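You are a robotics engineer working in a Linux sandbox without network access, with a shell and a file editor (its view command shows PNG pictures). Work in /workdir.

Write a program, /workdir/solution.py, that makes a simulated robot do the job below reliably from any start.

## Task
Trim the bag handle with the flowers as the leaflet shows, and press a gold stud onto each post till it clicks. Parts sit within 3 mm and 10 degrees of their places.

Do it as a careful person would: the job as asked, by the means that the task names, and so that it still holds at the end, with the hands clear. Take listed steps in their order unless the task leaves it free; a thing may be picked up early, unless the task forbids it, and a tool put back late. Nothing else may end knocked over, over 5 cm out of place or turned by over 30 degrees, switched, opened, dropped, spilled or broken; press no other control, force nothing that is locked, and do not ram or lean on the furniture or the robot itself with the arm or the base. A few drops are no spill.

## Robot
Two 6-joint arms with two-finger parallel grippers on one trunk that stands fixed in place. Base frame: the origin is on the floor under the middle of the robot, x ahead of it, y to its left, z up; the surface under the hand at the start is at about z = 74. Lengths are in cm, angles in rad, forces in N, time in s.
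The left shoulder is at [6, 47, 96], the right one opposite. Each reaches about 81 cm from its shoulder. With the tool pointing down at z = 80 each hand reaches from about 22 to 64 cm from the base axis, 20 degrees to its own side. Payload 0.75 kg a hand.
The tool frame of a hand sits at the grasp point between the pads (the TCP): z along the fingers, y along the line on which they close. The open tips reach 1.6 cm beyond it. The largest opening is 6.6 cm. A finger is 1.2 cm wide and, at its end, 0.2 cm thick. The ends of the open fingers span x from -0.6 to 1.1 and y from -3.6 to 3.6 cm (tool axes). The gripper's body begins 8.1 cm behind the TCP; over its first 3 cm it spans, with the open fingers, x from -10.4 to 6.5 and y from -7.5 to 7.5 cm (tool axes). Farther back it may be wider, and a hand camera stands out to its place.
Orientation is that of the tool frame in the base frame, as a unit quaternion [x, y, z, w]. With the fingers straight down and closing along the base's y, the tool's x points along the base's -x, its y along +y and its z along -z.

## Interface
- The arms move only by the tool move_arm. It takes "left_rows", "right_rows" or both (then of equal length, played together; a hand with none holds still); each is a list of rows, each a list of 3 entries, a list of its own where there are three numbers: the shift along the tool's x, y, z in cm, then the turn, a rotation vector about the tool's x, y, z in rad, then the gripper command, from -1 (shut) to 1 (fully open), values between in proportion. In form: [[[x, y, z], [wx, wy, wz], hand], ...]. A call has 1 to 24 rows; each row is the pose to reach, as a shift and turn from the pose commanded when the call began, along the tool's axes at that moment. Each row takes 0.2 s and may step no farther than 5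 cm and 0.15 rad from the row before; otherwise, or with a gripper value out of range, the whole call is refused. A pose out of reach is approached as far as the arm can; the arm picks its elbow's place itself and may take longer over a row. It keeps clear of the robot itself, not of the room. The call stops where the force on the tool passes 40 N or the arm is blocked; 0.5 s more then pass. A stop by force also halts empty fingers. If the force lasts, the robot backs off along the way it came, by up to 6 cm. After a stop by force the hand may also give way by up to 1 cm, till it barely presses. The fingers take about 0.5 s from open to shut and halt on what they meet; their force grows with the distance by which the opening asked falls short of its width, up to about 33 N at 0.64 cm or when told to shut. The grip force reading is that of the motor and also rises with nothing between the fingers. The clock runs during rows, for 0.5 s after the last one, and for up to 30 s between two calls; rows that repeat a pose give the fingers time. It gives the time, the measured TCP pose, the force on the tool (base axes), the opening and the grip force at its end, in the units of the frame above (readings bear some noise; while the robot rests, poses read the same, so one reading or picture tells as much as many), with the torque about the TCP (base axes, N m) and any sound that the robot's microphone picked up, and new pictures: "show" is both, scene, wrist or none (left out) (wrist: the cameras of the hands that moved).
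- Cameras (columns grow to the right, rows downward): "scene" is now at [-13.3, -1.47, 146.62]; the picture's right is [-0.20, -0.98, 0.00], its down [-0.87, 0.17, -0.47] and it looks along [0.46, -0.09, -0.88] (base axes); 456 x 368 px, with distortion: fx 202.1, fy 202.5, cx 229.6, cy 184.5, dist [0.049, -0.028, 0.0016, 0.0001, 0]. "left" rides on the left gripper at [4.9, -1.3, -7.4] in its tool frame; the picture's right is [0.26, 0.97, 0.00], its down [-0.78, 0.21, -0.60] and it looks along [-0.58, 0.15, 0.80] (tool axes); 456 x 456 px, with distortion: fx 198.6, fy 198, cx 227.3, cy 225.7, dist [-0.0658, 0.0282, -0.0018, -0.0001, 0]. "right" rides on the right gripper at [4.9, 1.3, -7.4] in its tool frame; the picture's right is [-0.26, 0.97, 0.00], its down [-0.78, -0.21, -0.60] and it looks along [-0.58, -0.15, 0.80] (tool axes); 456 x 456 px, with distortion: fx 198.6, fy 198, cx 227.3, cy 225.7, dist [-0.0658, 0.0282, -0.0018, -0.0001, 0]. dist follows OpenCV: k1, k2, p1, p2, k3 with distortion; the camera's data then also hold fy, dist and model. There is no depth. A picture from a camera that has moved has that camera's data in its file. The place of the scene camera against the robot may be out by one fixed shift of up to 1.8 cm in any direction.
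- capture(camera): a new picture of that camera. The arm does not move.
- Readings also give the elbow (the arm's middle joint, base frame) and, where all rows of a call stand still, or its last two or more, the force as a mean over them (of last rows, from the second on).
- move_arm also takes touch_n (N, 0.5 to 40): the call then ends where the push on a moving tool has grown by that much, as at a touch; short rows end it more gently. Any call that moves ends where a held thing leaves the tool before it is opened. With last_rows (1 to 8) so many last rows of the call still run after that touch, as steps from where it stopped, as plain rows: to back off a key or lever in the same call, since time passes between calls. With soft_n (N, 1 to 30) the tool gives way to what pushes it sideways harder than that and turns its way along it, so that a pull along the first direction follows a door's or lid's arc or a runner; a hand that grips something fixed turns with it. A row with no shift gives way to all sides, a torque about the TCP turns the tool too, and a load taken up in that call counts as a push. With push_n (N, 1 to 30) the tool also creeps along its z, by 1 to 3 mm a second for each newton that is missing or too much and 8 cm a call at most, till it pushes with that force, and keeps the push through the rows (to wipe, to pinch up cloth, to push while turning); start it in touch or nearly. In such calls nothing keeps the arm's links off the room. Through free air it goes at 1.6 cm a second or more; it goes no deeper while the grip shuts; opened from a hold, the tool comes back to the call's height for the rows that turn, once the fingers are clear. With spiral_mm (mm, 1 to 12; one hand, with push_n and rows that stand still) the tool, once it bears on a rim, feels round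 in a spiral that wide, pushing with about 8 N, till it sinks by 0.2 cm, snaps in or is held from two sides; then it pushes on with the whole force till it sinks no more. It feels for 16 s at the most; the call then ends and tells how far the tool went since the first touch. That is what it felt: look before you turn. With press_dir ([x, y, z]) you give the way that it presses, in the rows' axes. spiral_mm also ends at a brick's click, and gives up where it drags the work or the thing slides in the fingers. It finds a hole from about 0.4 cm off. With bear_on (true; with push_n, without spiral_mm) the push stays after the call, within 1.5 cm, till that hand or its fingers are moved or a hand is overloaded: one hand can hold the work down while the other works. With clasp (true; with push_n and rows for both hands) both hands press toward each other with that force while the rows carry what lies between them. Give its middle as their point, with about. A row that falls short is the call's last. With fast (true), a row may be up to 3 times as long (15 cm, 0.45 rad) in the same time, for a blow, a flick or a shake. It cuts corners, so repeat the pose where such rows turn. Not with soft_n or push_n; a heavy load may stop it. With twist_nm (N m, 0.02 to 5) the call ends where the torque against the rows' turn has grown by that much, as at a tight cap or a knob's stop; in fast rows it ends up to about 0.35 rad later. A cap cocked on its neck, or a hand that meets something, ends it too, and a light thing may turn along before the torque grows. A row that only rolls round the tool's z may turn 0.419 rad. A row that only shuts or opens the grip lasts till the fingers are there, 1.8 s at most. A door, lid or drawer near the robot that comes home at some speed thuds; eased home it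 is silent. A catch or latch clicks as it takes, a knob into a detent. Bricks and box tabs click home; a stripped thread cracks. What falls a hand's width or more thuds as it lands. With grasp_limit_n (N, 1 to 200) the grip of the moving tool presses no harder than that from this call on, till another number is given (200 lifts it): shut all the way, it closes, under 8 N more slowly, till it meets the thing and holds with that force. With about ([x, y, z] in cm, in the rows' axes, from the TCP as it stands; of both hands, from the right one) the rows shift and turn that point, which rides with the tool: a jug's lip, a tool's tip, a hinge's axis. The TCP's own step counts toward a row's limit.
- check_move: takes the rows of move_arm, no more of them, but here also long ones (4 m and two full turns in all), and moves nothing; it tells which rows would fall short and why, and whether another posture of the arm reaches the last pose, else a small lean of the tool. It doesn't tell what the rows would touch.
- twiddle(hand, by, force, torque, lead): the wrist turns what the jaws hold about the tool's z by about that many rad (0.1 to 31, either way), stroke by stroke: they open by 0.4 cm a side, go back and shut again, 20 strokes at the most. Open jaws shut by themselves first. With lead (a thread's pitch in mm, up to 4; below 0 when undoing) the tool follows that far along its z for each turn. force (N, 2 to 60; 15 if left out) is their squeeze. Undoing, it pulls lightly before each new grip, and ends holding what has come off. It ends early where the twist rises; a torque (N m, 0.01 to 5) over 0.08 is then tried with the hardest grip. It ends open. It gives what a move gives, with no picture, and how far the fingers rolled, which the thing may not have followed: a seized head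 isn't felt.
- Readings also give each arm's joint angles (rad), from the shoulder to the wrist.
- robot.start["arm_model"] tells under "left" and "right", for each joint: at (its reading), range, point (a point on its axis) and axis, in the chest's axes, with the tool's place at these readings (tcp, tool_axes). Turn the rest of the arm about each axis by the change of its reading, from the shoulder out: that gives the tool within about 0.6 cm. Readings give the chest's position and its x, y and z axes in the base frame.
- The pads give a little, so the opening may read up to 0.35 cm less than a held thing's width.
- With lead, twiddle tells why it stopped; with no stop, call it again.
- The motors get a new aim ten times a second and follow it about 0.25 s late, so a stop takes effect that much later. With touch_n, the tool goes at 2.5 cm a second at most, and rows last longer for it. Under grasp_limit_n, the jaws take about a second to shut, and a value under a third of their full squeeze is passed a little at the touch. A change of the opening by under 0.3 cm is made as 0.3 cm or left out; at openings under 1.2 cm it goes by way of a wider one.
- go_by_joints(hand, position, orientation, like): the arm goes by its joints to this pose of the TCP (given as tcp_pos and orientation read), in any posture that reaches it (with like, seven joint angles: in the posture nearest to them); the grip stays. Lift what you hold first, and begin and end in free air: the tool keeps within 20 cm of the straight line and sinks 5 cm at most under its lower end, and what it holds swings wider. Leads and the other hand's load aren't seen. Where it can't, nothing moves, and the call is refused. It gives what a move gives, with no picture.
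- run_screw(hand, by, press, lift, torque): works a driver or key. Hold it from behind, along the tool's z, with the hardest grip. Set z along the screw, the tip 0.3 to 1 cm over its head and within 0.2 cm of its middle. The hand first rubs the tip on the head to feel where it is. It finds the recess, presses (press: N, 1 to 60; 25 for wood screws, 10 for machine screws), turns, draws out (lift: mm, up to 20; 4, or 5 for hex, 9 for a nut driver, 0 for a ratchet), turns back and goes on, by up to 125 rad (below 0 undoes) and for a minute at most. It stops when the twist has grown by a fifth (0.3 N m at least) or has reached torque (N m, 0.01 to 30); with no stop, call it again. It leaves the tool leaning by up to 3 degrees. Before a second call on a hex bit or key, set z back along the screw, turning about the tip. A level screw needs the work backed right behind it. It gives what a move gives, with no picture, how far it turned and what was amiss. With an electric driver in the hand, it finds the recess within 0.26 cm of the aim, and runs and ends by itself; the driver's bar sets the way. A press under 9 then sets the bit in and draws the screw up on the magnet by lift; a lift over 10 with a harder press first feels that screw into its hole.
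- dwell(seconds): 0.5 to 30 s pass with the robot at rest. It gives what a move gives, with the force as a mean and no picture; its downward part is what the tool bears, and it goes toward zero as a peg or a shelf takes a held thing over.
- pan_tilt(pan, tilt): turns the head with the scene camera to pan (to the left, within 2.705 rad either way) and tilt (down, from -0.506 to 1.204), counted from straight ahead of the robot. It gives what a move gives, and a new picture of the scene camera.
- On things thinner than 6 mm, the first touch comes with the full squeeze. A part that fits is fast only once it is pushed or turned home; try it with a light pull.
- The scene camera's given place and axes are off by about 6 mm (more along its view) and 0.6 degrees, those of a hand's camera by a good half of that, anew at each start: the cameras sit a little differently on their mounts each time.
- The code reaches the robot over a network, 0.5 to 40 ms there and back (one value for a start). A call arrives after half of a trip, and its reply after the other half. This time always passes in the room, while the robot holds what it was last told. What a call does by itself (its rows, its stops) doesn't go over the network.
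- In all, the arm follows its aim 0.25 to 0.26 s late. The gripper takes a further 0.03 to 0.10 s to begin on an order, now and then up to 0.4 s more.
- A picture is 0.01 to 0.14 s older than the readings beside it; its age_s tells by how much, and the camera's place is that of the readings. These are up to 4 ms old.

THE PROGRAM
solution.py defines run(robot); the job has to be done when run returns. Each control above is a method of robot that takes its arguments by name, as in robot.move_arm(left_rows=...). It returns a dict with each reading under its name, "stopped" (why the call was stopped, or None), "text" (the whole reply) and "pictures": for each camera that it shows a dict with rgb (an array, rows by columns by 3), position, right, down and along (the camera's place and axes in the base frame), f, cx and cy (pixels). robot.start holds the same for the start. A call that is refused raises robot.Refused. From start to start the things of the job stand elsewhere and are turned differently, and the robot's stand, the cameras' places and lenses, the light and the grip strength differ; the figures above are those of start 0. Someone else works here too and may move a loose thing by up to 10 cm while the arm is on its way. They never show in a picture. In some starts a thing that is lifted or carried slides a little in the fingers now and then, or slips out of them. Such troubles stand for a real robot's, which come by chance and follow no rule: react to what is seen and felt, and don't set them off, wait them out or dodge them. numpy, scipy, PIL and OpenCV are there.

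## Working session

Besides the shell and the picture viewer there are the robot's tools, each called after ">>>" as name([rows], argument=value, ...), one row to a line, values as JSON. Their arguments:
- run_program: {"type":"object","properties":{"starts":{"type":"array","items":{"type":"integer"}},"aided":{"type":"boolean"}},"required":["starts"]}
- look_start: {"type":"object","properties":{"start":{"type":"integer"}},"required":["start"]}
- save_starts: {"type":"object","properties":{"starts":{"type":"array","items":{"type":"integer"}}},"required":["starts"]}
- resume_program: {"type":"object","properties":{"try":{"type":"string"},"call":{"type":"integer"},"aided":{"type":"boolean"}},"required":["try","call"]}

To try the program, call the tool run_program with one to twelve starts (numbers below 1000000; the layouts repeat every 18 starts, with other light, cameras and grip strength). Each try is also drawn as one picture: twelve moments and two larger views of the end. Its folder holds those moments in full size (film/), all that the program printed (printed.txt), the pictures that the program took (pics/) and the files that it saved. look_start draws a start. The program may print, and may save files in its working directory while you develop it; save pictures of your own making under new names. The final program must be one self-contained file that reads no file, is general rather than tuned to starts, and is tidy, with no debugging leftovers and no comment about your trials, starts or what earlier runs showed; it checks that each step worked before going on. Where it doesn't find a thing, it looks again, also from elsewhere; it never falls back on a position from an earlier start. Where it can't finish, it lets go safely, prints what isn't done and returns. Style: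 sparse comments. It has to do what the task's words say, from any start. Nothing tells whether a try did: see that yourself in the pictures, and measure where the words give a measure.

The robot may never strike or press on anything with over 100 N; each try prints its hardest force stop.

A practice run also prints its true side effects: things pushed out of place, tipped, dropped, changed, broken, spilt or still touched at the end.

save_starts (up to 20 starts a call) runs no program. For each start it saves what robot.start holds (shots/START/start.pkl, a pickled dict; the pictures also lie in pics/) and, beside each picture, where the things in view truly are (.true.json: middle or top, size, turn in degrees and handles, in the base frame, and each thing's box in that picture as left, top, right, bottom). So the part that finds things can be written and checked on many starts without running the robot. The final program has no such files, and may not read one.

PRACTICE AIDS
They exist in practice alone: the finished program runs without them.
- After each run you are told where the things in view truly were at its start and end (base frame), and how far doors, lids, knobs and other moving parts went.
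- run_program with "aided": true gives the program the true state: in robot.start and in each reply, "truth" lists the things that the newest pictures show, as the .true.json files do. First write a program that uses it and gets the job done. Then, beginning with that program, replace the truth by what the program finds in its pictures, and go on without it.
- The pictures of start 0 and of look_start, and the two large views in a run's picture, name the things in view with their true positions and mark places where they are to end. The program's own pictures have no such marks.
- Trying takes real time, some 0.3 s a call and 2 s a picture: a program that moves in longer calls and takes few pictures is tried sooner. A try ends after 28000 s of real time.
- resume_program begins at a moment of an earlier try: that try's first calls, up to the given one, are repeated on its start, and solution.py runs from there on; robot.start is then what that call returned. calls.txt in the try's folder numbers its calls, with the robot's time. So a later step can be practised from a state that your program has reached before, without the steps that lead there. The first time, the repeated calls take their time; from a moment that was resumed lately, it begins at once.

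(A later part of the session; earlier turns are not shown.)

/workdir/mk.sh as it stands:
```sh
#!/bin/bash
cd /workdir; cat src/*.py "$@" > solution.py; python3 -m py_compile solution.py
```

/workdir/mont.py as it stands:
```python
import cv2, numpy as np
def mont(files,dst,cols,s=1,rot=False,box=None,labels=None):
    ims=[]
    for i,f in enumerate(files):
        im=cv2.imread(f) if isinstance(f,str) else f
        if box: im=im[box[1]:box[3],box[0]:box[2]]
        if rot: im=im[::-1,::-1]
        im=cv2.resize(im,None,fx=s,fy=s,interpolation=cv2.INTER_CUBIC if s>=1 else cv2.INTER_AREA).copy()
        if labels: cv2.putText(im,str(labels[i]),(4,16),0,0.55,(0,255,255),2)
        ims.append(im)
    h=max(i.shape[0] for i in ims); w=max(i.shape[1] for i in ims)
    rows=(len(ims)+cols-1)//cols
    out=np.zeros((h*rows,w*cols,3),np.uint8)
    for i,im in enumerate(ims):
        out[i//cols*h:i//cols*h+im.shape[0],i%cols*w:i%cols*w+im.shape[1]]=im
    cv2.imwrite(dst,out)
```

>>> run_program(starts=[221,217,232,242], aided=true)

```text
start 221: the program ran to its end; ended at 864 s after 392 calls; force stops 0; side effects: none; picture: runs/044_start221/film.png
truly, at the start (base frame, cm): large flower middle [37.0, 22.9, 75.8], turned -48.0 degrees; large flower middle [29.7, 28.1, 75.8], turned -99.0 degrees; large flower middle [35.9, 15.0, 75.8], turned -31.0 degrees; large flower middle [27.4, 12.3, 75.8], turned -65.0 degrees; large flower middle [28.5, 20.2, 75.8], turned -82.0 degrees; small flower middle [31.5, -21.6, 75.8], turned -73.0 degrees; small flower middle [38.2, -24.8, 75.8], turned -22.0 degrees; small flower middle [31.5, -15.0, 75.8], turned -90.0 degrees; small flower middle [38.1, -18.3, 75.8], turned -39.0 degrees; small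 flower middle [31.5, -28.2, 75.8], turned -56.0 degrees; press stud middle [25.5, -18.7, 74.7], turned -41.0 degrees; press stud middle [33.4, 35.5, 74.7], turned -82.0 degrees; press stud middle [29.9, -5.2, 74.7], turned 2.0 degrees; press stud middle [41.5, -4.2, 74.7], turned -94.0 degrees; press stud middle [44.4, -13.2, 74.7], turned 62.0 degrees; large peg board middle [32.5, 19.6, 75.0], turned -99.0 degrees
truly, at the end (base frame, cm): large flower middle [49.5, 8.3, 75.8], turned -31.0 degrees; large flower middle [49.5, 2.6, 75.8], turned -31.0 degrees; large flower middle [49.5, -3.0, 75.8], turned -90.0 degrees; large flower middle [49.5, -8.6, 75.8], turned -151.0 degrees; large flower middle [49.5, -14.2, 75.8], turned -150.0 degrees; small flower middle [49.5, 8.2, 76.1], turned -90.0 degrees; small flower middle [49.6, 2.6, 76.1], turned -19.0 degrees; small flower middle [49.5, -3.0, 76.1], turned -90.0 degrees; small flower middle [49.6, -8.6, 76.1], turned -18.0 degrees; press stud middle [49.6, 8.3, 76.8], turned -33.0 degrees; press stud middle [49.5, 2.7, 76.8], turned 32.0 degrees; press stud middle [49.5, -2.9, 76.8], turned 91.0 degrees; letter c stamp middle [37.4, -53.7, 76.0], turned -90.0 degrees; small peg board middle [34.7, -21.6, 75.0], turned -91.0 degrees; letter e stamp middle [43.6, -53.7, 76.0], turned -90.0 degrees; large peg board middle [32.2, 19.7, 75.0], turned -98.0 degrees
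325 no click 2 34
353 no click 3 34
Done: ten flowers sit in their places and five studs have clicked.
END -1 -1 0 -1 0 | 0 -1 0 0 2 | 0.8 0.8 0.8 0.8 0.8
seated 15 calls 392 cpu 109

start 217: the program ran to its end; ended at 1044 s after 453 calls; force stops 2, the hardest at 47 N; side effects: none; picture: runs/044_start217/film.png
truly, at the start (base frame, cm): large flower middle [35.5, 22.6, 75.8], turned -33.0 degrees; large flower middle [27.1, 25.7, 75.8], turned -84.0 degrees; large flower middle [36.4, 14.6, 75.8], turned -16.0 degrees; large flower middle [28.9, 9.8, 75.8], turned -50.0 degrees; large flower middle [28.0, 17.7, 75.8], turned -67.0 degrees; small flower middle [34.4, -28.9, 75.8], turned -76.0 degrees; small flower middle [40.8, -32.6, 75.8], turned -25.0 degrees; small flower middle [34.7, -22.4, 75.8], turned -93.0 degrees; small flower middle [41.2, -26.0, 75.8], turned -42.0 degrees; small flower middle [34.0, -35.5, 75.8], turned -59.0 degrees; press stud middle [32.6, -8.9, 74.7], turned -154.0 degrees; press stud middle [37.8, -11.6, 74.7], turned 28.0 degrees; press stud middle [23.5, 2.2, 74.7], turned -49.0 degrees; press stud middle [27.5, -2.3, 74.7], turned 72.0 degrees; bag handle middle [49.5, -3.0, 75.9], turned -90.0 degrees; large peg board middle [31.9, 18.2, 75.0], turned -84.0 degrees
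truly, at the end (base frame, cm): large flower middle [49.6, 8.3, 75.8], turned -31.0 degrees; large flower middle [49.6, 2.7, 75.8], turned -152.0 degrees; large flower middle [49.5, -2.9, 75.8], turned -30.0 degrees; large flower middle [49.5, -8.5, 75.8], turned -90.0 degrees; large flower middle [49.5, -14.1, 75.8], turned 150.0 degrees; small flower middle [49.7, 8.2, 76.1], turned -19.0 degrees; small flower middle [49.6, 2.6, 76.1], turned -22.0 degrees; small flower middle [49.6, -3.0, 76.1], turned -18.0 degrees; press stud middle [49.6, 2.7, 76.8], turned -125.0 degrees; press stud middle [49.6, 8.3, 76.8], turned 43.0 degrees; small peg board middle [37.5, -29.3, 75.0], turned -94.0 degrees; letter c stamp middle [37.4, -53.7, 76.0], turned -90.0 degrees; letter e stamp middle [43.6, -53.7, 76.0], turned -90.0 degrees; letter a stamp middle [37.4, -58.9, 76.0], turned -90.0 degrees; large peg board middle [31.9, 18.4, 75.0], turned -83.0 degrees; heart stamp middle [43.6, -58.9, 76.0], turned -90.0 degrees
265 snag something is in the way 
275 found STUD T(23.5 2.2 74.0 y-49 t0)
328 no click 1 34
335 snag the left arm was stopped : the force on the tool passed its
386 no click 3 34
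393 no click 3 38
402 no click 3 43
411 snag the right arm was stopped ): the force on the tool passed it
Done: ten flowers sit in their places and five studs have clicked.
END -1 -2 0 0 0 | -1 -4 0 -2 2 | 0.8 0.8 0.8 0.8 0.8
seated 15 calls 453 cpu 136

start 232: the program ran to its end; ended at 913 s after 410 calls; force stops 0; side effects: none; picture: runs/044_start232/film.png
truly, at the start (base frame, cm): large flower middle [40.1, 28.3, 75.8], turned -42.0 degrees; large flower middle [32.3, 32.6, 75.8], turned -93.0 degrees; large flower middle [39.7, 20.3, 75.8], turned -25.0 degrees; large flower middle [31.6, 16.7, 75.8], turned -59.0 degrees; large flower middle [31.9, 24.7, 75.8], turned -76.0 degrees; small flower middle [32.8, -17.6, 75.8], turned -77.0 degrees; small flower middle [39.3, -21.3, 75.8], turned -26.0 degrees; small flower middle [33.2, -11.0, 75.8], turned -94.0 degrees; small flower middle [39.7, -14.7, 75.8], turned -43.0 degrees; small flower middle [32.5, -24.2, 75.8], turned -60.0 degrees; press stud middle [23.0, 8.1, 74.7], turned 67.0 degrees; press stud middle [26.6, -10.1, 74.7], turned -71.0 degrees; press stud middle [54.9, 32.0, 74.7], turned -93.0 degrees; press stud middle [44.6, -3.9, 74.7], turned 46.0 degrees; press stud middle [27.6, 3.9, 74.7], turned -21.0 degrees; large peg board middle [35.9, 24.5, 75.0], turned -93.0 degrees
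truly, at the end (base frame, cm): large flower middle [49.6, 13.2, 75.8], turned -29.0 degrees; large flower middle [49.6, 7.6, 75.8], turned -154.0 degrees; large flower middle [49.5, 2.0, 75.8], turned 30.0 degrees; large flower middle [49.6, -3.6, 75.8], turned -30.0 degrees; large flower middle [49.6, -9.3, 75.8], turned -92.0 degrees; small flower middle [49.6, 13.2, 76.1], turned -17.0 degrees; small flower middle [49.6, 7.7, 76.1], turned 50.0 degrees; small flower middle [49.5, 1.9, 76.1], turned -90.0 degrees; small flower middle [49.6, -3.7, 76.1], turned -90.0 degrees; small flower middle [49.6, -9.3, 76.1], turned -21.0 degrees; press stud middle [49.6, 13.1, 76.8], turned -46.0 degrees; press stud middle [49.6, 1.9, 76.8], turned -1.0 degrees; press stud middle [49.6, 7.5, 76.8], turned -89.0 degrees; press stud middle [49.6, -9.3, 76.8], turned 90.0 degrees; letter c stamp middle [37.4, -48.7, 76.0], turned -90.0 degrees; large peg board middle [35.9, 24.6, 75.0], turned -92.0 degrees
93 snag the right arm was stopped ): the held thing left the tool; t
97 found LARGE T(61.0 -14.9 74.0 y-61 t0)
329 no click 1 34
Done: ten flowers sit in their places and five studs have clicked.
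END 1 -4 0 0 -2 | 1 -4 0 0 -3 | 0.8 0.8 0.8 0.8 0.8
seated 15 calls 410 cpu 110

start 242: the program ran to its end; ended at 990 s after 426 calls; force stops 1, the hardest at 44 N; side effects: none; picture: runs/044_start242/film.png
truly, at the start (base frame, cm): large flower middle [41.0, 17.0, 75.8], turned -47.0 degrees; large flower middle [33.6, 22.1, 75.8], turned -98.0 degrees; large flower middle [40.0, 9.1, 75.8], turned -30.0 degrees; large flower middle [31.5, 6.2, 75.8], turned -64.0 degrees; large flower middle [32.6, 14.2, 75.8], turned -81.0 degrees; small flower middle [32.3, -22.3, 75.8], turned -84.0 degrees; small flower middle [38.2, -26.8, 75.8], turned -33.0 degrees; small flower middle [33.5, -15.8, 75.8], turned -101.0 degrees; small flower middle [39.4, -20.3, 75.8], turned -50.0 degrees; small flower middle [31.0, -28.8, 75.8], turned -67.0 degrees; press stud middle [25.1, -12.3, 74.7], turned 109.0 degrees; press stud middle [33.8, 39.2, 74.7], turned 19.0 degrees; press stud middle [22.0, 14.9, 74.7], turned -70.0 degrees; press stud middle [38.6, -7.6, 74.7], turned -106.0 degrees; press stud middle [29.1, -9.4, 74.7], turned -6.0 degrees; large peg board middle [36.5, 13.6, 75.0], turned -98.0 degrees
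truly, at the end (base frame, cm): large flower middle [49.6, 13.1, 75.8], turned -31.0 degrees; large flower middle [49.5, 7.5, 75.8], turned -86.0 degrees; large flower middle [49.6, 1.9, 75.8], turned -35.0 degrees; large flower middle [49.6, -3.7, 75.8], turned -89.0 degrees; large flower middle [49.5, -9.3, 75.8], turned -151.0 degrees; small flower middle [49.7, 13.1, 76.1], turned -18.0 degrees; small flower middle [49.6, 7.5, 76.1], turned -13.0 degrees; small flower middle [49.6, 1.8, 76.1], turned -93.0 degrees; small flower middle [49.6, -3.8, 76.1], turned -89.0 degrees; small flower middle [49.6, -9.3, 76.1], turned -17.0 degrees; press stud middle [49.5, -3.7, 76.8], turned -177.0 degrees; press stud middle [49.5, 13.1, 76.8], turned -56.0 degrees; press stud middle [49.5, 7.5, 76.8], turned 155.0 degrees; press stud middle [49.5, -9.3, 76.8], turned -119.0 degrees; press stud middle [49.5, 1.9, 76.8], turned 41.0 degrees; letter c stamp middle [37.4, -48.7, 76.0], turned -90.0 degrees
234 no click 0 34
262 not on post 1 stud
276 found STUD_LYING T(54.3 9.7 73.8 y79 t90)
308 found STUD T(55.2 -23.7 74.0 y89 t0)
355 no click 2 34
362 snag the left arm was stopped : the force on the tool passed its
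Done: ten flowers sit in their places and five studs have clicked.
END -1 4 -5 1 -1 | 0 5 -3 1 1 | 0.8 0.8 0.8 0.8 0.8
seated 15 calls 426 cpu 134
```

```bash
cd /workdir && rm -rf src_v9 && cp -r src src_v9 && ./mk.sh && python - <<'E'
import ast,re,collections,tokenize,io
s=open('solution.py').read(); t=ast.parse(s)
names=collections.Counter(tok.string for tok in tokenize.generate_tokens(io.StringIO(s).readline) if tok.type==1)
print('once:',[n for n in {x.name for x in ast.walk(t) if isinstance(x,(ast.FunctionDef,ast.ClassDef))}|{x.id for x in ast.walk(t) if isinstance(x,ast.Name) and isinstance(x.ctx,ast.Store)}|{x.arg for x in ast.walk(t) if isinstance(x,ast.arg)} if names[n]<2])
st={x.attr for x in ast.walk(t) if isinstance(x,ast.Attribute) and isinstance(x.ctx,ast.Store)}; ld={x.attr for x in ast.walk(t) if isinstance(x,ast.Attribute) and isinstance(x.ctx,ast.Load)}
print('attr never read:',st-ld)
for f in ast.walk(t):
    if isinstance(f,ast.FunctionDef):
        S={x.id for x in ast.walk(f) if isinstance(x,ast.Name) and isinstance(x.ctx,ast.Store)}|{x.arg for x in ast.walk(f) if isinstance(x,ast.arg)}
        Ld={x.id for x in ast.walk(f) if isinstance(x,ast.Name) and isinstance(x.ctx,ast.Load)}
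        if S-Ld-{'_','self'}: print(f.name,S-Ld-{'_','self'})
print(len(s.split('\n')),'lines; longest',max(map(len,s.split('\n'))))
E
grep -n "truth\|open(\|pickle\|DEV\|print(" solution.py | cut -c1-150; grep -n "^ *#" solution.py | grep -v -- "-----" | cut -c1-170
```

```text
once: ['__str__']
attr never read: set()
sight {'post'}
1572 lines; longest 146
1547:            print('Not done: the flowers on post %d do not sit right.' % (index + 1))
1549:            print('Done: ten flowers sit in their places and five studs have clicked.')
1569:        print('Stopped: %s. Not done: %s.' % (trouble, ', '.join(left)))
243:# The handle's origin is the foot of the middle post; its x runs from the ring to the red tab.
248:# The full opening, and the outlines of the open fingertips in the tool frame with y toward the camera's side.
836:# A large flower is held in two notches; a small one by a notch and a petal or, from far aslant, by two petals.
837:# Upside down, a small one is held by its hub, with a corner of each pad in a notch.
854:# Along the strap a camera cannot tell one stitch from the next, so a bare post is come at from the side.
945:# The leaflet's colours, from the ring to the red tab.
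948:# How far beyond its true place the outline of a held part puts it, in a level line of sight.
957:# Nearer to the robot than this, a hand that rolls over may meet the trunk.
1000:    # ---- looking
1178:    # ---- choosing
1220:    # ---- handling
```

>>> run_program(starts=[120,121,122,123,124,125,126,127,128,129,130,131])

```text
start 120: the program ran to its end; ended at 939 s after 394 calls; force stops 0; side effects: none; picture: runs/045_start120/film.png
truly, at the start (base frame, cm): large flower middle [42.9, 25.8, 75.8], turned -46.0 degrees; large flower middle [35.5, 30.8, 75.8], turned -97.0 degrees; large flower middle [41.9, 17.9, 75.8], turned -29.0 degrees; large flower middle [33.4, 14.9, 75.8], turned -63.0 degrees; large flower middle [34.4, 22.9, 75.8], turned -80.0 degrees; small flower middle [39.6, -12.7, 75.8], turned -83.0 degrees; small flower middle [45.6, -17.1, 75.8], turned -32.0 degrees; small flower middle [40.7, -6.2, 75.8], turned -100.0 degrees; small flower middle [46.7, -10.6, 75.8], turned -49.0 degrees; small flower middle [38.5, -19.2, 75.8], turned -66.0 degrees; press stud middle [37.9, 7.6, 74.7], turned 148.0 degrees; press stud middle [61.3, 2.7, 74.7], turned -112.0 degrees; press stud middle [37.1, 2.1, 74.7], turned -98.0 degrees; press stud middle [41.0, -26.4, 74.7], turned 19.0 degrees; press stud middle [32.1, -5.7, 74.7], turned -147.0 degrees; large peg board middle [38.4, 22.4, 75.0], turned -97.0 degrees
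truly, at the end (base frame, cm): large flower middle [54.4, 13.2, 75.8], turned -32.0 degrees; large flower middle [54.4, 7.6, 75.8], turned -150.0 degrees; large flower middle [54.5, 1.9, 75.8], turned 30.0 degrees; large flower middle [54.4, -3.7, 75.8], turned -87.0 degrees; large flower middle [54.4, -9.3, 75.8], turned -90.0 degrees; small flower middle [54.5, 13.1, 76.1], turned -21.0 degrees; small flower middle [54.5, 7.5, 76.1], turned -19.0 degrees; press stud middle [54.4, 13.1, 76.8], turned -70.0 degrees; press stud middle [54.4, 7.5, 76.8], turned -132.0 degrees; letter c stamp middle [42.4, -48.7, 76.0], turned -90.0 degrees; large peg board middle [38.2, 22.5, 75.0], turned -97.0 degrees; letter a stamp middle [42.4, -53.9, 76.0], turned -90.0 degrees; letter e stamp middle [48.6, -48.7, 76.0], turned -90.0 degrees; heart stamp middle [48.6, -53.9, 76.0], turned -90.0 degrees; letter m stamp middle [42.4, -59.1, 76.0], turned -90.0 degrees; type board middle [45.5, -56.5, 74.3], turned -90.0 degrees
Done: ten flowers sit in their places and five studs have clicked.

start 121: the program ran to its end; ended at 672 s after 311 calls; force stops 0; side effects: none; picture: runs/045_start121/film.png
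truly, at the start (base frame, cm): large flower middle [41.9, 37.2, 75.8], turned -35.0 degrees; large flower middle [33.7, 40.7, 75.8], turned -86.0 degrees; large flower middle [42.5, 29.2, 75.8], turned -18.0 degrees; large flower middle [34.7, 24.7, 75.8], turned -52.0 degrees; large flower middle [34.2, 32.7, 75.8], turned -69.0 degrees; small flower middle [34.8, -11.9, 75.8], turned -79.0 degrees; small flower middle [41.1, -15.8, 75.8], turned -28.0 degrees; small flower middle [35.4, -5.4, 75.8], turned -96.0 degrees; small flower middle [41.7, -9.3, 75.8], turned -45.0 degrees; small flower middle [34.2, -18.5, 75.8], turned -62.0 degrees; press stud middle [38.0, 12.5, 74.7], turned 100.0 degrees; press stud middle [25.9, -4.8, 74.7], turned -147.0 degrees; press stud middle [32.3, 51.7, 74.7], turned -179.0 degrees; press stud middle [36.7, 8.0, 74.7], turned -91.0 degrees; press stud middle [35.3, 17.5, 74.7], turned 131.0 degrees; small peg board middle [38.1, -12.2, 75.0], turned -96.0 degrees
truly, at the end (base frame, cm): large flower middle [49.5, 23.1, 75.8], turned -30.0 degrees; large flower middle [49.5, 17.4, 75.8], turned -90.0 degrees; large flower middle [49.5, 11.9, 75.8], turned -31.0 degrees; large flower middle [49.6, 6.3, 75.8], turned -31.0 degrees; large flower middle [49.5, 0.7, 75.8], turned -30.0 degrees; small flower middle [49.6, 23.1, 76.1], turned -19.0 degrees; small flower middle [49.6, 17.5, 76.1], turned 55.0 degrees; small flower middle [49.6, 0.6, 76.1], turned -18.0 degrees; press stud middle [49.5, 0.7, 76.8], turned -73.0 degrees; press stud middle [49.6, 23.1, 76.8], turned 106.0 degrees; press stud middle [49.6, 17.5, 76.8], turned 148.0 degrees; letter c stamp middle [37.4, -38.7, 76.0], turned -90.0 degrees; letter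 a stamp middle [37.4, -43.9, 76.0], turned -90.0 degrees; large peg board middle [38.2, 33.2, 75.0], turned -86.0 degrees; letter m stamp middle [37.4, -49.1, 76.0], turned -90.0 degrees; letter e stamp middle [43.6, -38.7, 76.0], turned -90.0 degrees
Done: ten flowers sit in their places and five studs have clicked.

start 122: the program ran to its end; ended at 1084 s after 482 calls; force stops 1, the hardest at 45 N; side effects: none; picture: runs/045_start122/film.png
truly, at the start (base frame, cm): large flower middle [50.6, 22.6, 75.8], turned -47.0 degrees; large flower middle [43.2, 27.7, 75.8], turned -98.0 degrees; large flower middle [49.4, 14.7, 75.8], turned -30.0 degrees; large flower middle [41.0, 11.9, 75.8], turned -64.0 degrees; large flower middle [42.1, 19.8, 75.8], turned -81.0 degrees; small flower middle [42.8, -20.7, 75.8], turned -68.0 degrees; small flower middle [49.8, -23.3, 75.8], turned -17.0 degrees; small flower middle [42.2, -14.1, 75.8], turned -85.0 degrees; small flower middle [49.1, -16.7, 75.8], turned -34.0 degrees; small flower middle [43.5, -27.2, 75.8], turned -51.0 degrees; press stud middle [37.7, 34.6, 74.7], turned 67.0 degrees; press stud middle [38.0, -1.5, 74.7], turned -106.0 degrees; press stud middle [34.0, 24.5, 74.7], turned -36.0 degrees; small peg board middle [46.1, -20.3, 75.0], turned -85.0 degrees; large peg board middle [46.0, 19.2, 75.0], turned -98.0 degrees; bag handle middle [59.5, 2.0, 75.9], turned -90.0 degrees
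truly, at the end (base frame, cm): large flower middle [59.6, 13.3, 75.8], turned -30.0 degrees; large flower middle [59.6, 7.7, 75.8], turned -151.0 degrees; large flower middle [59.6, 2.1, 75.8], turned 30.0 degrees; large flower middle [59.6, -3.5, 75.8], turned -92.0 degrees; large flower middle [59.5, -9.2, 75.8], turned -147.0 degrees; small flower middle [59.7, 13.3, 76.1], turned -16.0 degrees; small flower middle [59.7, 7.7, 76.1], turned -20.0 degrees; small flower middle [59.5, 2.1, 76.1], turned -167.0 degrees; small flower middle [59.7, -3.5, 76.1], turned -17.0 degrees; small flower middle [59.6, -9.3, 76.1], turned -87.0 degrees; press stud middle [59.6, 13.3, 76.8], turned 113.0 degrees; press stud middle [59.5, -9.1, 76.8], turned -89.0 degrees; press stud middle [59.6, 2.1, 76.8], turned -135.0 degrees; press stud middle [59.6, 7.7, 76.8], turned -96.0 degrees; press stud middle [59.5, -3.5, 76.8], turned 104.0 degrees; letter c stamp middle [47.4, -48.7, 76.0], turned -90.0 degrees
Done: ten flowers sit in their places and five studs have clicked.

start 123: the program ran to its end; ended at 807 s after 370 calls; force stops 0; side effects: none; picture: runs/045_start123/film.png
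truly, at the start (base frame, cm): large flower middle [43.3, 16.8, 75.8], turned -35.0 degrees; large flower middle [35.1, 20.3, 75.8], turned -86.0 degrees; large flower middle [43.9, 8.8, 75.8], turned -18.0 degrees; large flower middle [36.1, 4.3, 75.8], turned -52.0 degrees; large flower middle [35.6, 12.3, 75.8], turned -69.0 degrees; small flower middle [34.4, -21.6, 75.8], turned -81.0 degrees; small flower middle [40.6, -25.8, 75.8], turned -30.0 degrees; small flower middle [35.3, -15.1, 75.8], turned -98.0 degrees; small flower middle [41.5, -19.2, 75.8], turned -47.0 degrees; small flower middle [33.6, -28.2, 75.8], turned -64.0 degrees; press stud middle [34.7, -2.1, 74.7], turned -88.0 degrees; press stud middle [55.4, 35.7, 74.7], turned 68.0 degrees; press stud middle [42.1, -2.7, 74.7], turned -74.0 degrees; press stud middle [47.6, -13.5, 74.7], turned 82.0 degrees; large peg board middle [39.6, 12.5, 75.0], turned -86.0 degrees; small peg board middle [37.7, -22.0, 75.0], turned -98.0 degrees
truly, at the end (base frame, cm): large flower middle [54.6, 13.1, 75.8], turned -30.0 degrees; large flower middle [54.6, 7.5, 75.8], turned -31.0 degrees; large flower middle [54.6, 1.9, 75.8], turned -29.0 degrees; large flower middle [54.6, -3.7, 75.8], turned -90.0 degrees; large flower middle [54.6, -9.3, 75.8], turned -90.0 degrees; small flower middle [54.7, 13.1, 76.1], turned -18.0 degrees; small flower middle [54.7, 7.5, 76.1], turned -19.0 degrees; small flower middle [54.6, 1.9, 76.1], turned -91.0 degrees; small flower middle [54.6, -3.7, 76.1], turned -90.0 degrees; small flower middle [54.5, -9.3, 76.1], turned -163.0 degrees; press stud middle [54.6, 7.5, 76.8], turned -73.0 degrees; press stud middle [54.6, 13.1, 76.8], turned 40.0 degrees;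 press stud middle [54.5, -3.7, 76.8], turned -101.0 degrees; press stud middle [54.5, -9.3, 76.8], turned 67.0 degrees; letter c stamp middle [42.4, -48.7, 76.0], turned -90.0 degrees; small peg board middle [37.7, -22.0, 75.0], turned -98.0 degrees
Done: ten flowers sit in their places and five studs have clicked.

start 124: the program ran to its end; ended at 888 s after 393 calls; force stops 0; side effects: none; picture: runs/045_start124/film.png
truly, at the start (base frame, cm): large flower middle [40.1, 28.3, 75.8], turned -42.0 degrees; large flower middle [32.3, 32.6, 75.8], turned -93.0 degrees; large flower middle [39.7, 20.3, 75.8], turned -25.0 degrees; large flower middle [31.6, 16.7, 75.8], turned -59.0 degrees; large flower middle [31.9, 24.7, 75.8], turned -76.0 degrees; small flower middle [32.8, -17.6, 75.8], turned -77.0 degrees; small flower middle [39.3, -21.3, 75.8], turned -26.0 degrees; small flower middle [33.2, -11.0, 75.8], turned -94.0 degrees; small flower middle [39.7, -14.7, 75.8], turned -43.0 degrees; small flower middle [32.5, -24.2, 75.8], turned -60.0 degrees; press stud middle [23.0, 8.1, 74.7], turned 67.0 degrees; press stud middle [26.6, -10.1, 74.7], turned -71.0 degrees; press stud middle [54.9, 32.0, 74.7], turned -93.0 degrees; press stud middle [44.6, -3.9, 74.7], turned 46.0 degrees; press stud middle [27.6, 3.9, 74.7], turned -21.0 degrees; large peg board middle [35.9, 24.5, 75.0], turned -93.0 degrees
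truly, at the end (base frame, cm): large flower middle [49.5, 13.2, 75.8], turned -32.0 degrees; large flower middle [49.5, 7.5, 75.8], turned -149.0 degrees; large flower middle [49.5, 1.9, 75.8], turned 30.0 degrees; large flower middle [49.5, -3.7, 75.8], turned -89.0 degrees; large flower middle [49.5, -9.4, 75.8], turned -152.0 degrees; small flower middle [49.6, 13.1, 76.1], turned -15.0 degrees; small flower middle [49.6, 7.5, 76.1], turned -19.0 degrees; small flower middle [49.5, 1.9, 76.1], turned -89.0 degrees; small flower middle [49.5, -3.8, 76.1], turned -89.0 degrees; small flower middle [49.6, -9.4, 76.1], turned -20.0 degrees; press stud middle [49.5, 13.1, 76.8], turned -45.0 degrees; press stud middle [49.5, 1.9, 76.8], turned 9.0 degrees; press stud middle [49.5, 7.5, 76.8], turned -140.0 degrees; press stud middle [49.6, -9.3, 76.8], turned 91.0 degrees; letter c stamp middle [37.4, -48.7, 76.0], turned -90.0 degrees; large peg board middle [35.8, 24.8, 75.0], turned -92.0 degrees
Done: ten flowers sit in their places and five studs have clicked.

start 125: the program ran to its end; ended at 1021 s after 436 calls; force stops 0; side effects: none; picture: runs/045_start125/film.png
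truly, at the start (base frame, cm): large flower middle [35.6, 28.0, 75.8], turned -37.0 degrees; large flower middle [27.4, 31.7, 75.8], turned -88.0 degrees; large flower middle [35.9, 20.0, 75.8], turned -20.0 degrees; large flower middle [28.0, 15.7, 75.8], turned -54.0 degrees; large flower middle [27.7, 23.7, 75.8], turned -71.0 degrees; small flower middle [31.2, -18.4, 75.8], turned -76.0 degrees; small flower middle [37.7, -21.9, 75.8], turned -25.0 degrees; small flower middle [31.4, -11.8, 75.8], turned -93.0 degrees; small flower middle [37.9, -15.4, 75.8], turned -42.0 degrees; small flower middle [30.9, -25.0, 75.8], turned -59.0 degrees; press stud middle [31.4, 47.9, 74.7], turned 138.0 degrees; press stud middle [24.6, -13.7, 74.7], turned -62.0 degrees; press stud middle [47.5, 28.5, 74.7], turned -129.0 degrees; press stud middle [44.2, -4.0, 74.7], turned -129.0 degrees; press stud middle [34.9, 9.9, 74.7], turned -158.0 degrees; large peg board middle [31.7, 23.9, 75.0], turned -88.0 degrees
truly, at the end (base frame, cm): large flower middle [49.6, 18.1, 75.8], turned -30.0 degrees; large flower middle [49.6, 12.6, 75.8], turned -29.0 degrees; large flower middle [49.5, 7.0, 75.8], turned -30.0 degrees; large flower middle [49.5, 1.4, 75.8], turned -89.0 degrees; large flower middle [49.6, -4.2, 75.8], turned -150.0 degrees; small flower middle [49.7, 18.1, 76.1], turned -18.0 degrees; small flower middle [49.6, 12.6, 76.1], turned 53.0 degrees; small flower middle [49.5, 6.9, 76.1], turned -91.0 degrees; small flower middle [49.5, 1.3, 76.1], turned -89.0 degrees; small flower middle [49.6, -4.3, 76.1], turned -93.0 degrees; press stud middle [49.6, 18.1, 76.8], turned 121.0 degrees; press stud middle [49.6, 1.3, 76.8], turned 12.0 degrees; press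 stud middle [49.6, -4.3, 76.8], turned -99.0 degrees; press stud middle [49.6, 12.5, 76.8], turned -156.0 degrees; letter c stamp middle [37.4, -43.7, 76.0], turned -90.0 degrees; letter a stamp middle [37.4, -48.9, 76.0], turned -90.0 degrees
Done: ten flowers sit in their places and five studs have clicked.

start 126: the program ran to its end; ended at 901 s after 389 calls; force stops 0; side effects: none; picture: runs/045_start126/film.png
truly, at the start (base frame, cm): large flower middle [39.5, 27.3, 75.8], turned -39.0 degrees; large flower middle [31.5, 31.3, 75.8], turned -90.0 degrees; large flower middle [39.5, 19.3, 75.8], turned -22.0 degrees; large flower middle [31.4, 15.3, 75.8], turned -56.0 degrees; large flower middle [31.5, 23.3, 75.8], turned -73.0 degrees; small flower middle [40.3, -17.3, 75.8], turned -69.0 degrees; small flower middle [47.2, -20.1, 75.8], turned -18.0 degrees; small flower middle [39.9, -10.7, 75.8], turned -86.0 degrees; small flower middle [46.8, -13.6, 75.8], turned -35.0 degrees; small flower middle [40.8, -23.9, 75.8], turned -52.0 degrees; press stud middle [34.9, -2.8, 74.7], turned 53.0 degrees; press stud middle [33.7, -34.1, 74.7], turned 134.0 degrees; press stud middle [41.7, 1.9, 74.7], turned 91.0 degrees; press stud middle [60.5, 32.9, 74.7], turned -59.0 degrees; press stud middle [47.9, 8.4, 74.7], turned 30.0 degrees; large peg board middle [35.5, 23.3, 75.0], turned -90.0 degrees
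truly, at the end (base frame, cm): large flower middle [54.6, 13.3, 75.8], turned -90.0 degrees; large flower middle [54.6, 7.8, 75.8], turned -89.0 degrees; large flower middle [54.6, 2.1, 75.8], turned 31.0 degrees; large flower middle [54.6, -3.4, 75.8], turned -89.0 degrees; large flower middle [54.6, -9.1, 75.8], turned -149.0 degrees; small flower middle [54.6, 13.4, 76.1], turned 55.0 degrees; small flower middle [54.6, 7.8, 76.1], turned 56.0 degrees; small flower middle [54.6, 2.0, 76.1], turned -89.0 degrees; small flower middle [54.6, -3.5, 76.1], turned -18.0 degrees; press stud middle [54.6, 13.3, 76.8], turned 66.0 degrees; press stud middle [54.6, 2.1, 76.8], turned -60.0 degrees; press stud middle [54.6, 7.7, 76.8], turned -3.0 degrees; letter c stamp middle [42.4, -48.7, 76.0], turned -90.0 degrees; large peg board middle [35.1, 23.4, 75.0], turned -90.0 degrees; letter a stamp middle [42.4, -53.9, 76.0], turned -90.0 degrees; letter e stamp middle [48.6, -48.7, 76.0], turned -90.0 degrees
Done: ten flowers sit in their places and five studs have clicked.

start 127: the program ran to its end; ended at 1065 s after 459 calls; force stops 0; side effects: none; picture: runs/045_start127/film.png
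truly, at the start (base frame, cm): large flower middle [35.5, 22.6, 75.8], turned -33.0 degrees; large flower middle [27.1, 25.7, 75.8], turned -84.0 degrees; large flower middle [36.4, 14.7, 75.8], turned -16.0 degrees; large flower middle [28.8, 9.8, 75.8], turned -50.0 degrees; large flower middle [28.0, 17.7, 75.8], turned -67.0 degrees; small flower middle [34.4, -28.9, 75.8], turned -76.0 degrees; small flower middle [40.8, -32.6, 75.8], turned -25.0 degrees; small flower middle [34.7, -22.3, 75.8], turned -93.0 degrees; small flower middle [41.2, -26.0, 75.8], turned -42.0 degrees; small flower middle [34.0, -35.5, 75.8], turned -59.0 degrees; press stud middle [32.6, -8.8, 74.7], turned -154.0 degrees; press stud middle [37.8, -11.6, 74.7], turned 28.0 degrees; press stud middle [23.5, 2.2, 74.7], turned -49.0 degrees; press stud middle [27.5, -2.3, 74.7], turned 72.0 degrees; small peg board middle [37.7, -29.0, 75.0], turned -93.0 degrees; large peg board middle [31.9, 18.2, 75.0], turned -84.0 degrees
truly, at the end (base frame, cm): large flower middle [49.5, 8.2, 75.8], turned -34.0 degrees; large flower middle [49.5, 2.7, 75.8], turned -151.0 degrees; large flower middle [49.5, -3.0, 75.8], turned -29.0 degrees; large flower middle [49.4, -8.6, 75.8], turned -90.0 degrees; large flower middle [49.5, -14.1, 75.8], turned -151.0 degrees; small flower middle [49.5, 8.2, 76.1], turned -23.0 degrees; small flower middle [49.6, 2.6, 76.1], turned -19.0 degrees; small flower middle [49.6, -3.0, 76.1], turned -18.0 degrees; press stud middle [49.5, 2.6, 76.8], turned -120.0 degrees; press stud middle [49.5, 8.2, 76.8], turned 12.0 degrees; small peg board middle [37.3, -29.5, 75.0], turned -94.0 degrees; letter c stamp middle [37.4, -53.7, 76.0], turned -90.0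 degrees; letter e stamp middle [43.6, -53.7, 76.0], turned -90.0 degrees; letter a stamp middle [37.4, -58.9, 76.0], turned -90.0 degrees; large peg board middle [31.8, 18.1, 75.0], turned -83.0 degrees; heart stamp middle [43.6, -58.9, 76.0], turned -90.0 degrees
Done: ten flowers sit in their places and five studs have clicked.

start 128: the program ran to its end; ended at 1490 s after 611 calls; force stops 0; side effects: none; picture: runs/045_start128/film.png
truly, at the start (base frame, cm): large flower middle [47.8, 35.8, 75.8], turned -30.0 degrees; large flower middle [39.2, 38.5, 75.8], turned -81.0 degrees; large flower middle [49.0, 27.9, 75.8], turned -13.0 degrees; large flower middle [41.7, 22.7, 75.8], turned -47.0 degrees; large flower middle [40.5, 30.6, 75.8], turned -64.0 degrees; small flower middle [43.7, -18.3, 75.8], turned -75.0 degrees; small flower middle [50.2, -21.8, 75.8], turned -24.0 degrees; small flower middle [43.8, -11.7, 75.8], turned -92.0 degrees; small flower middle [50.4, -15.2, 75.8], turned -41.0 degrees; small flower middle [43.5, -24.9, 75.8], turned -58.0 degrees; press stud middle [41.0, -5.9, 74.7], turned -38.0 degrees; press stud middle [33.5, 34.1, 74.7], turned -9.0 degrees; press stud middle [36.9, -0.4, 74.7], turned -109.0 degrees; press stud middle [42.2, 14.0, 74.7], turned -170.0 degrees; small peg board middle [46.9, -18.4, 75.0], turned -92.0 degrees; large peg board middle [44.4, 31.2, 75.0], turned -81.0 degrees
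truly, at the end (base frame, cm): large flower middle [59.6, 18.1, 75.8], turned -30.0 degrees; large flower middle [59.6, 12.5, 75.8], turned -149.0 degrees; large flower middle [59.6, 6.9, 75.8], turned 30.0 degrees; large flower middle [59.6, 1.3, 75.8], turned -30.0 degrees; large flower middle [59.6, -4.2, 75.8], turned -90.0 degrees; small flower middle [59.7, 18.1, 76.1], turned -19.0 degrees; small flower middle [59.7, 12.6, 76.1], turned 55.0 degrees; press stud middle [59.6, 12.6, 76.8], turned -145.0 degrees; press stud middle [59.6, 18.2, 76.8], turned -137.0 degrees; large peg board middle [44.2, 31.5, 75.0], turned -81.0 degrees; letter c stamp middle [47.4, -43.7, 76.0], turned -90.0 degrees; letter a stamp middle [47.4, -48.9, 76.0], turned -90.0 degrees; letter m stamp middle [47.4, -54.1, 76.0], turned -90.0 degrees; letter e stamp middle [53.6, -43.7, 76.0], turned -90.0 degrees; heart stamp middle [53.6, -48.9, 76.0], turned -90.0 degrees; type board middle [50.5, -51.5, 74.3], turned -90.0 degrees
Done: ten flowers sit in their places and five studs have clicked.

start 129: the program ran to its end; ended at 880 s after 396 calls; force stops 0; side effects: none; picture: runs/045_start129/film.png
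truly, at the start (base frame, cm): large flower middle [48.7, 36.3, 75.8], turned -37.0 degrees; large flower middle [40.6, 40.1, 75.8], turned -88.0 degrees; large flower middle [48.9, 28.3, 75.8], turned -20.0 degrees; large flower middle [41.1, 24.1, 75.8], turned -54.0 degrees; large flower middle [40.8, 32.1, 75.8], turned -71.0 degrees; small flower middle [43.3, -8.8, 75.8], turned -88.0 degrees; small flower middle [48.9, -13.6, 75.8], turned -37.0 degrees; small flower middle [44.9, -2.4, 75.8], turned -105.0 degrees; small flower middle [50.5, -7.2, 75.8], turned -54.0 degrees; small flower middle [41.6, -15.2, 75.8], turned -71.0 degrees; press stud middle [35.7, 51.8, 74.7], turned 16.0 degrees; press stud middle [34.9, 20.8, 74.7], turned 18.0 degrees; press stud middle [47.2, 5.0, 74.7], turned 19.0 degrees; press stud middle [36.0, -24.3, 74.7], turned -42.0 degrees; press stud middle [33.7, 32.8, 74.7], turned -49.0 degrees; small peg board middle [46.5, -9.5, 75.0], turned -105.0 degrees
truly, at the end (base frame, cm): large flower middle [59.5, 23.3, 75.8], turned -90.0 degrees; large flower middle [59.4, 17.7, 75.8], turned -150.0 degrees; large flower middle [59.4, 12.1, 75.8], turned -30.0 degrees; large flower middle [59.4, 6.5, 75.8], turned 30.0 degrees; large flower middle [59.4, 0.9, 75.8], turned -90.0 degrees; small flower middle [59.5, 23.2, 76.1], turned -90.0 degrees; small flower middle [59.5, 17.7, 76.1], turned -18.0 degrees; press stud middle [59.5, 23.3, 76.8], turned -100.0 degrees; press stud middle [59.5, 17.7, 76.8], turned 86.0 degrees; large peg board middle [44.3, 32.4, 75.0], turned -88.0 degrees; letter c stamp middle [47.4, -38.7, 76.0], turned -90.0 degrees; letter a stamp middle [47.4, -43.9, 76.0], turned -90.0 degrees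; letter m stamp middle [47.4, -49.1, 76.0], turned -90.0 degrees; letter e stamp middle [53.6, -38.7, 76.0], turned -90.0 degrees; type board middle [50.5, -46.5, 74.3], turned -90.0 degrees; heart stamp middle [53.6, -43.9, 76.0], turned -90.0 degrees
Done: ten flowers sit in their places and five studs have clicked.

start 130: the program ran to its end; ended at 878 s after 390 calls; force stops 0; side effects: none; picture: runs/045_start130/film.png
truly, at the start (base frame, cm): large flower middle [46.3, 17.2, 75.8], turned -40.0 degrees; large flower middle [38.4, 21.4, 75.8], turned -91.0 degrees; large flower middle [46.1, 9.2, 75.8], turned -23.0 degrees; large flower middle [38.0, 5.4, 75.8], turned -57.0 degrees; large flower middle [38.2, 13.4, 75.8], turned -74.0 degrees; small flower middle [41.4, -30.8, 75.8], turned -59.0 degrees; small flower middle [48.6, -32.3, 75.8], turned -8.0 degrees; small flower middle [39.7, -24.4, 75.8], turned -76.0 degrees; small flower middle [47.0, -25.9, 75.8], turned -25.0 degrees; small flower middle [43.0, -37.2, 75.8], turned -42.0 degrees; press stud middle [45.0, -16.4, 74.7], turned 78.0 degrees; press stud middle [66.8, 8.7, 74.7], turned 178.0 degrees; press stud middle [56.1, 15.9, 74.7], turned -34.0 degrees; press stud middle [34.5, -14.6, 74.7], turned -158.0 degrees; press stud middle [32.1, -27.0, 74.7], turned 38.0 degrees; large peg board middle [42.2, 13.3, 75.0], turned -91.0 degrees
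truly, at the end (base frame, cm): large flower middle [59.6, 3.3, 75.8], turned -90.0 degrees; large flower middle [59.6, -2.3, 75.8], turned -33.0 degrees; large flower middle [59.6, -7.9, 75.8], turned -30.0 degrees; large flower middle [59.5, -13.5, 75.8], turned -89.0 degrees; large flower middle [59.5, -19.1, 75.8], turned -150.0 degrees; small flower middle [59.7, 3.3, 76.1], turned -19.0 degrees; small flower middle [59.6, -2.4, 76.1], turned -91.0 degrees; press stud middle [59.6, -2.3, 76.8], turned 174.0 degrees; press stud middle [59.6, 3.3, 76.8], turned -81.0 degrees; small peg board middle [44.0, -30.0, 75.0], turned -75.0 degrees; letter c stamp middle [47.4, -58.7, 76.0], turned -90.0 degrees; large peg board middle [42.0, 13.4, 75.0], turned -91.0 degrees; letter a stamp middle [47.4, -63.9, 76.0], turned -90.0 degrees; letter e stamp middle [53.6, -58.7, 76.0], turned -90.0 degrees; heart stamp middle [53.6, -63.9, 76.0], turned -90.0 degrees
Done: ten flowers sit in their places and five studs have clicked.

start 131: the program ran to its end; ended at 938 s after 402 calls; force stops 0; side effects: none; picture: runs/045_start131/film.png
truly, at the start (base frame, cm): large flower middle [37.0, 22.9, 75.8], turned -48.0 degrees; large flower middle [29.7, 28.1, 75.8], turned -99.0 degrees; large flower middle [35.9, 15.0, 75.8], turned -31.0 degrees; large flower middle [27.4, 12.3, 75.8], turned -65.0 degrees; large flower middle [28.5, 20.2, 75.8], turned -82.0 degrees; small flower middle [31.5, -21.6, 75.8], turned -73.0 degrees; small flower middle [38.2, -24.8, 75.8], turned -22.0 degrees; small flower middle [31.5, -15.0, 75.8], turned -90.0 degrees; small flower middle [38.1, -18.3, 75.8], turned -39.0 degrees; small flower middle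 [31.5, -28.2, 75.8], turned -56.0 degrees; press stud middle [25.5, -18.7, 74.7], turned -41.0 degrees; press stud middle [33.4, 35.5, 74.7], turned -82.0 degrees; press stud middle [29.9, -5.2, 74.7], turned 2.0 degrees; press stud middle [41.5, -4.2, 74.7], turned -94.0 degrees; press stud middle [44.4, -13.2, 74.7], turned 62.0 degrees; large peg board middle [32.5, 19.6, 75.0], turned -99.0 degrees
truly, at the end (base frame, cm): large flower middle [49.6, 8.1, 75.8], turned -30.0 degrees; large flower middle [49.5, 2.6, 75.8], turned -28.0 degrees; large flower middle [49.6, -3.1, 75.8], turned -89.0 degrees; large flower middle [49.5, -8.7, 75.8], turned -150.0 degrees; large flower middle [49.5, -14.3, 75.8], turned -150.0 degrees; small flower middle [49.6, 8.1, 76.1], turned -19.0 degrees; small flower middle [49.6, 2.6, 76.1], turned 57.0 degrees; small flower middle [49.6, -3.1, 76.1], turned -90.0 degrees; press stud middle [49.6, 8.2, 76.8], turned -32.0 degrees; press stud middle [49.6, 2.6, 76.8], turned 30.0 degrees; press stud middle [49.6, -3.0, 76.8], turned -113.0 degrees; letter c stamp middle [37.4, -53.7, 76.0], turned -90.0 degrees; small peg board middle [34.6, -21.8, 75.0], turned -90.0 degrees; letter e stamp middle [43.6, -53.7, 76.0], turned -90.0 degrees; large peg board middle [32.5, 19.6, 75.0], turned -99.0 degrees; letter a stamp middle [37.4, -58.9, 76.0], turned -90.0 degrees
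Done: ten flowers sit in their places and five studs have clicked.
```

```bash
cd /workdir && ls runs/045_start128 runs/045_start128/film | tr '\n' ' '; tail -12 runs/045_start128/calls.txt | cut -c1-200; ls runs/045_start128/pics | tail -14 | tr '\n' ' '; for s in $(seq 120 131); do echo -n "$s snaps $(grep -c -i 'snap' runs/045_start$s/calls.txt) thud $(grep -c -i 'thud' runs/045_start$s/calls.txt) left $(grep -c -i 'left the tool' runs/045_start$s/calls.txt); "; done; cat rp.py
```

```text
runs/045_start128: calls.txt film film.png pics printed.txt solution.py  runs/045_start128/film: 00_0s.png 01_54s.png 02_92s.png 03_145s.png 04_240s.png 05_335s.png 06_525s.png 07_686s.png 08_846s.png 09_1048s.png 10_1228s.png 11_1490s.png 600 1451.4 s move_arm
601 1454.1 s move_arm
602 1455.7 s move_arm
603 1458.5 s move_arm
604 1460.1 s move_arm
605 1461.6 s move_arm
606 1465.9 s move_arm
607 1472.5 s move_arm
608 1477.2 s move_arm
609 1480.4 s move_arm
610 1483.6 s move_arm
611 1489.5 s move_arm
663_right.json 663_right.png 664_right.json 664_right.png 667_right.json 667_right.png 668_right.json 668_right.png 670_left.json 670_left.png 671_left.json 671_left.png 672_left.json 672_left.png 120 snaps 0 thud 0 left 0; 121 snaps 0 thud 0 left 0; 122 snaps 0 thud 0 left 0; 123 snaps 0 thud 0 left 0; 124 snaps 0 thud 0 left 0; 125 snaps 0 thud 0 left 0; 126 snaps 0 thud 0 left 0; 127 snaps 0 thud 0 left 0; 128 snaps 0 thud 0 left 0; 129 snaps 0 thud 0 left 0; 130 snaps 0 thud 0 left 0; 131 snaps 0 thud 0 left 0; import sys,glob,cv2,json
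from mont import mont
run=sys.argv[1]; fs=sorted(glob.glob(f'runs/{run}/pics/*.png'),key=lambda f:int(f.split('/')[-1].split('_')[0]))
if len(sys.argv)==2:
    print([f.split('/')[-1][:-4] for f in fs if 'scene' in f],fs[-1]); sys.exit()
want=[i for a in sys.argv[2].split(',') for i in (range(int(a.split('-')[0]),int(a.split('-')[1])+1) if '-' in a else [int(a)])]
sc=float(sys.argv[3]) if len(sys.argv)>3 else .7
ims=[];lab=[]
for f in fs:
    n=int(f.split('/')[-1].split('_')[0])
    if n in want:
        im=cv2.imread(f); im=im if 'scene' in f else im[::-1,::-1]
        p=json.load(open(f[:-4]+'.json'))['position']
        ims.append(cv2.resize(im,None,fx=sc,fy=sc,interpolation=cv2.INTER_AREA)); lab.append('%d %s %.0f,%.0f,%.0f'%(n,f.split('_')[-1][0],*p))
mont(ims,'v/a.png',min(len(ims),int(1400/(456*sc))),1,False,None,lab)
```

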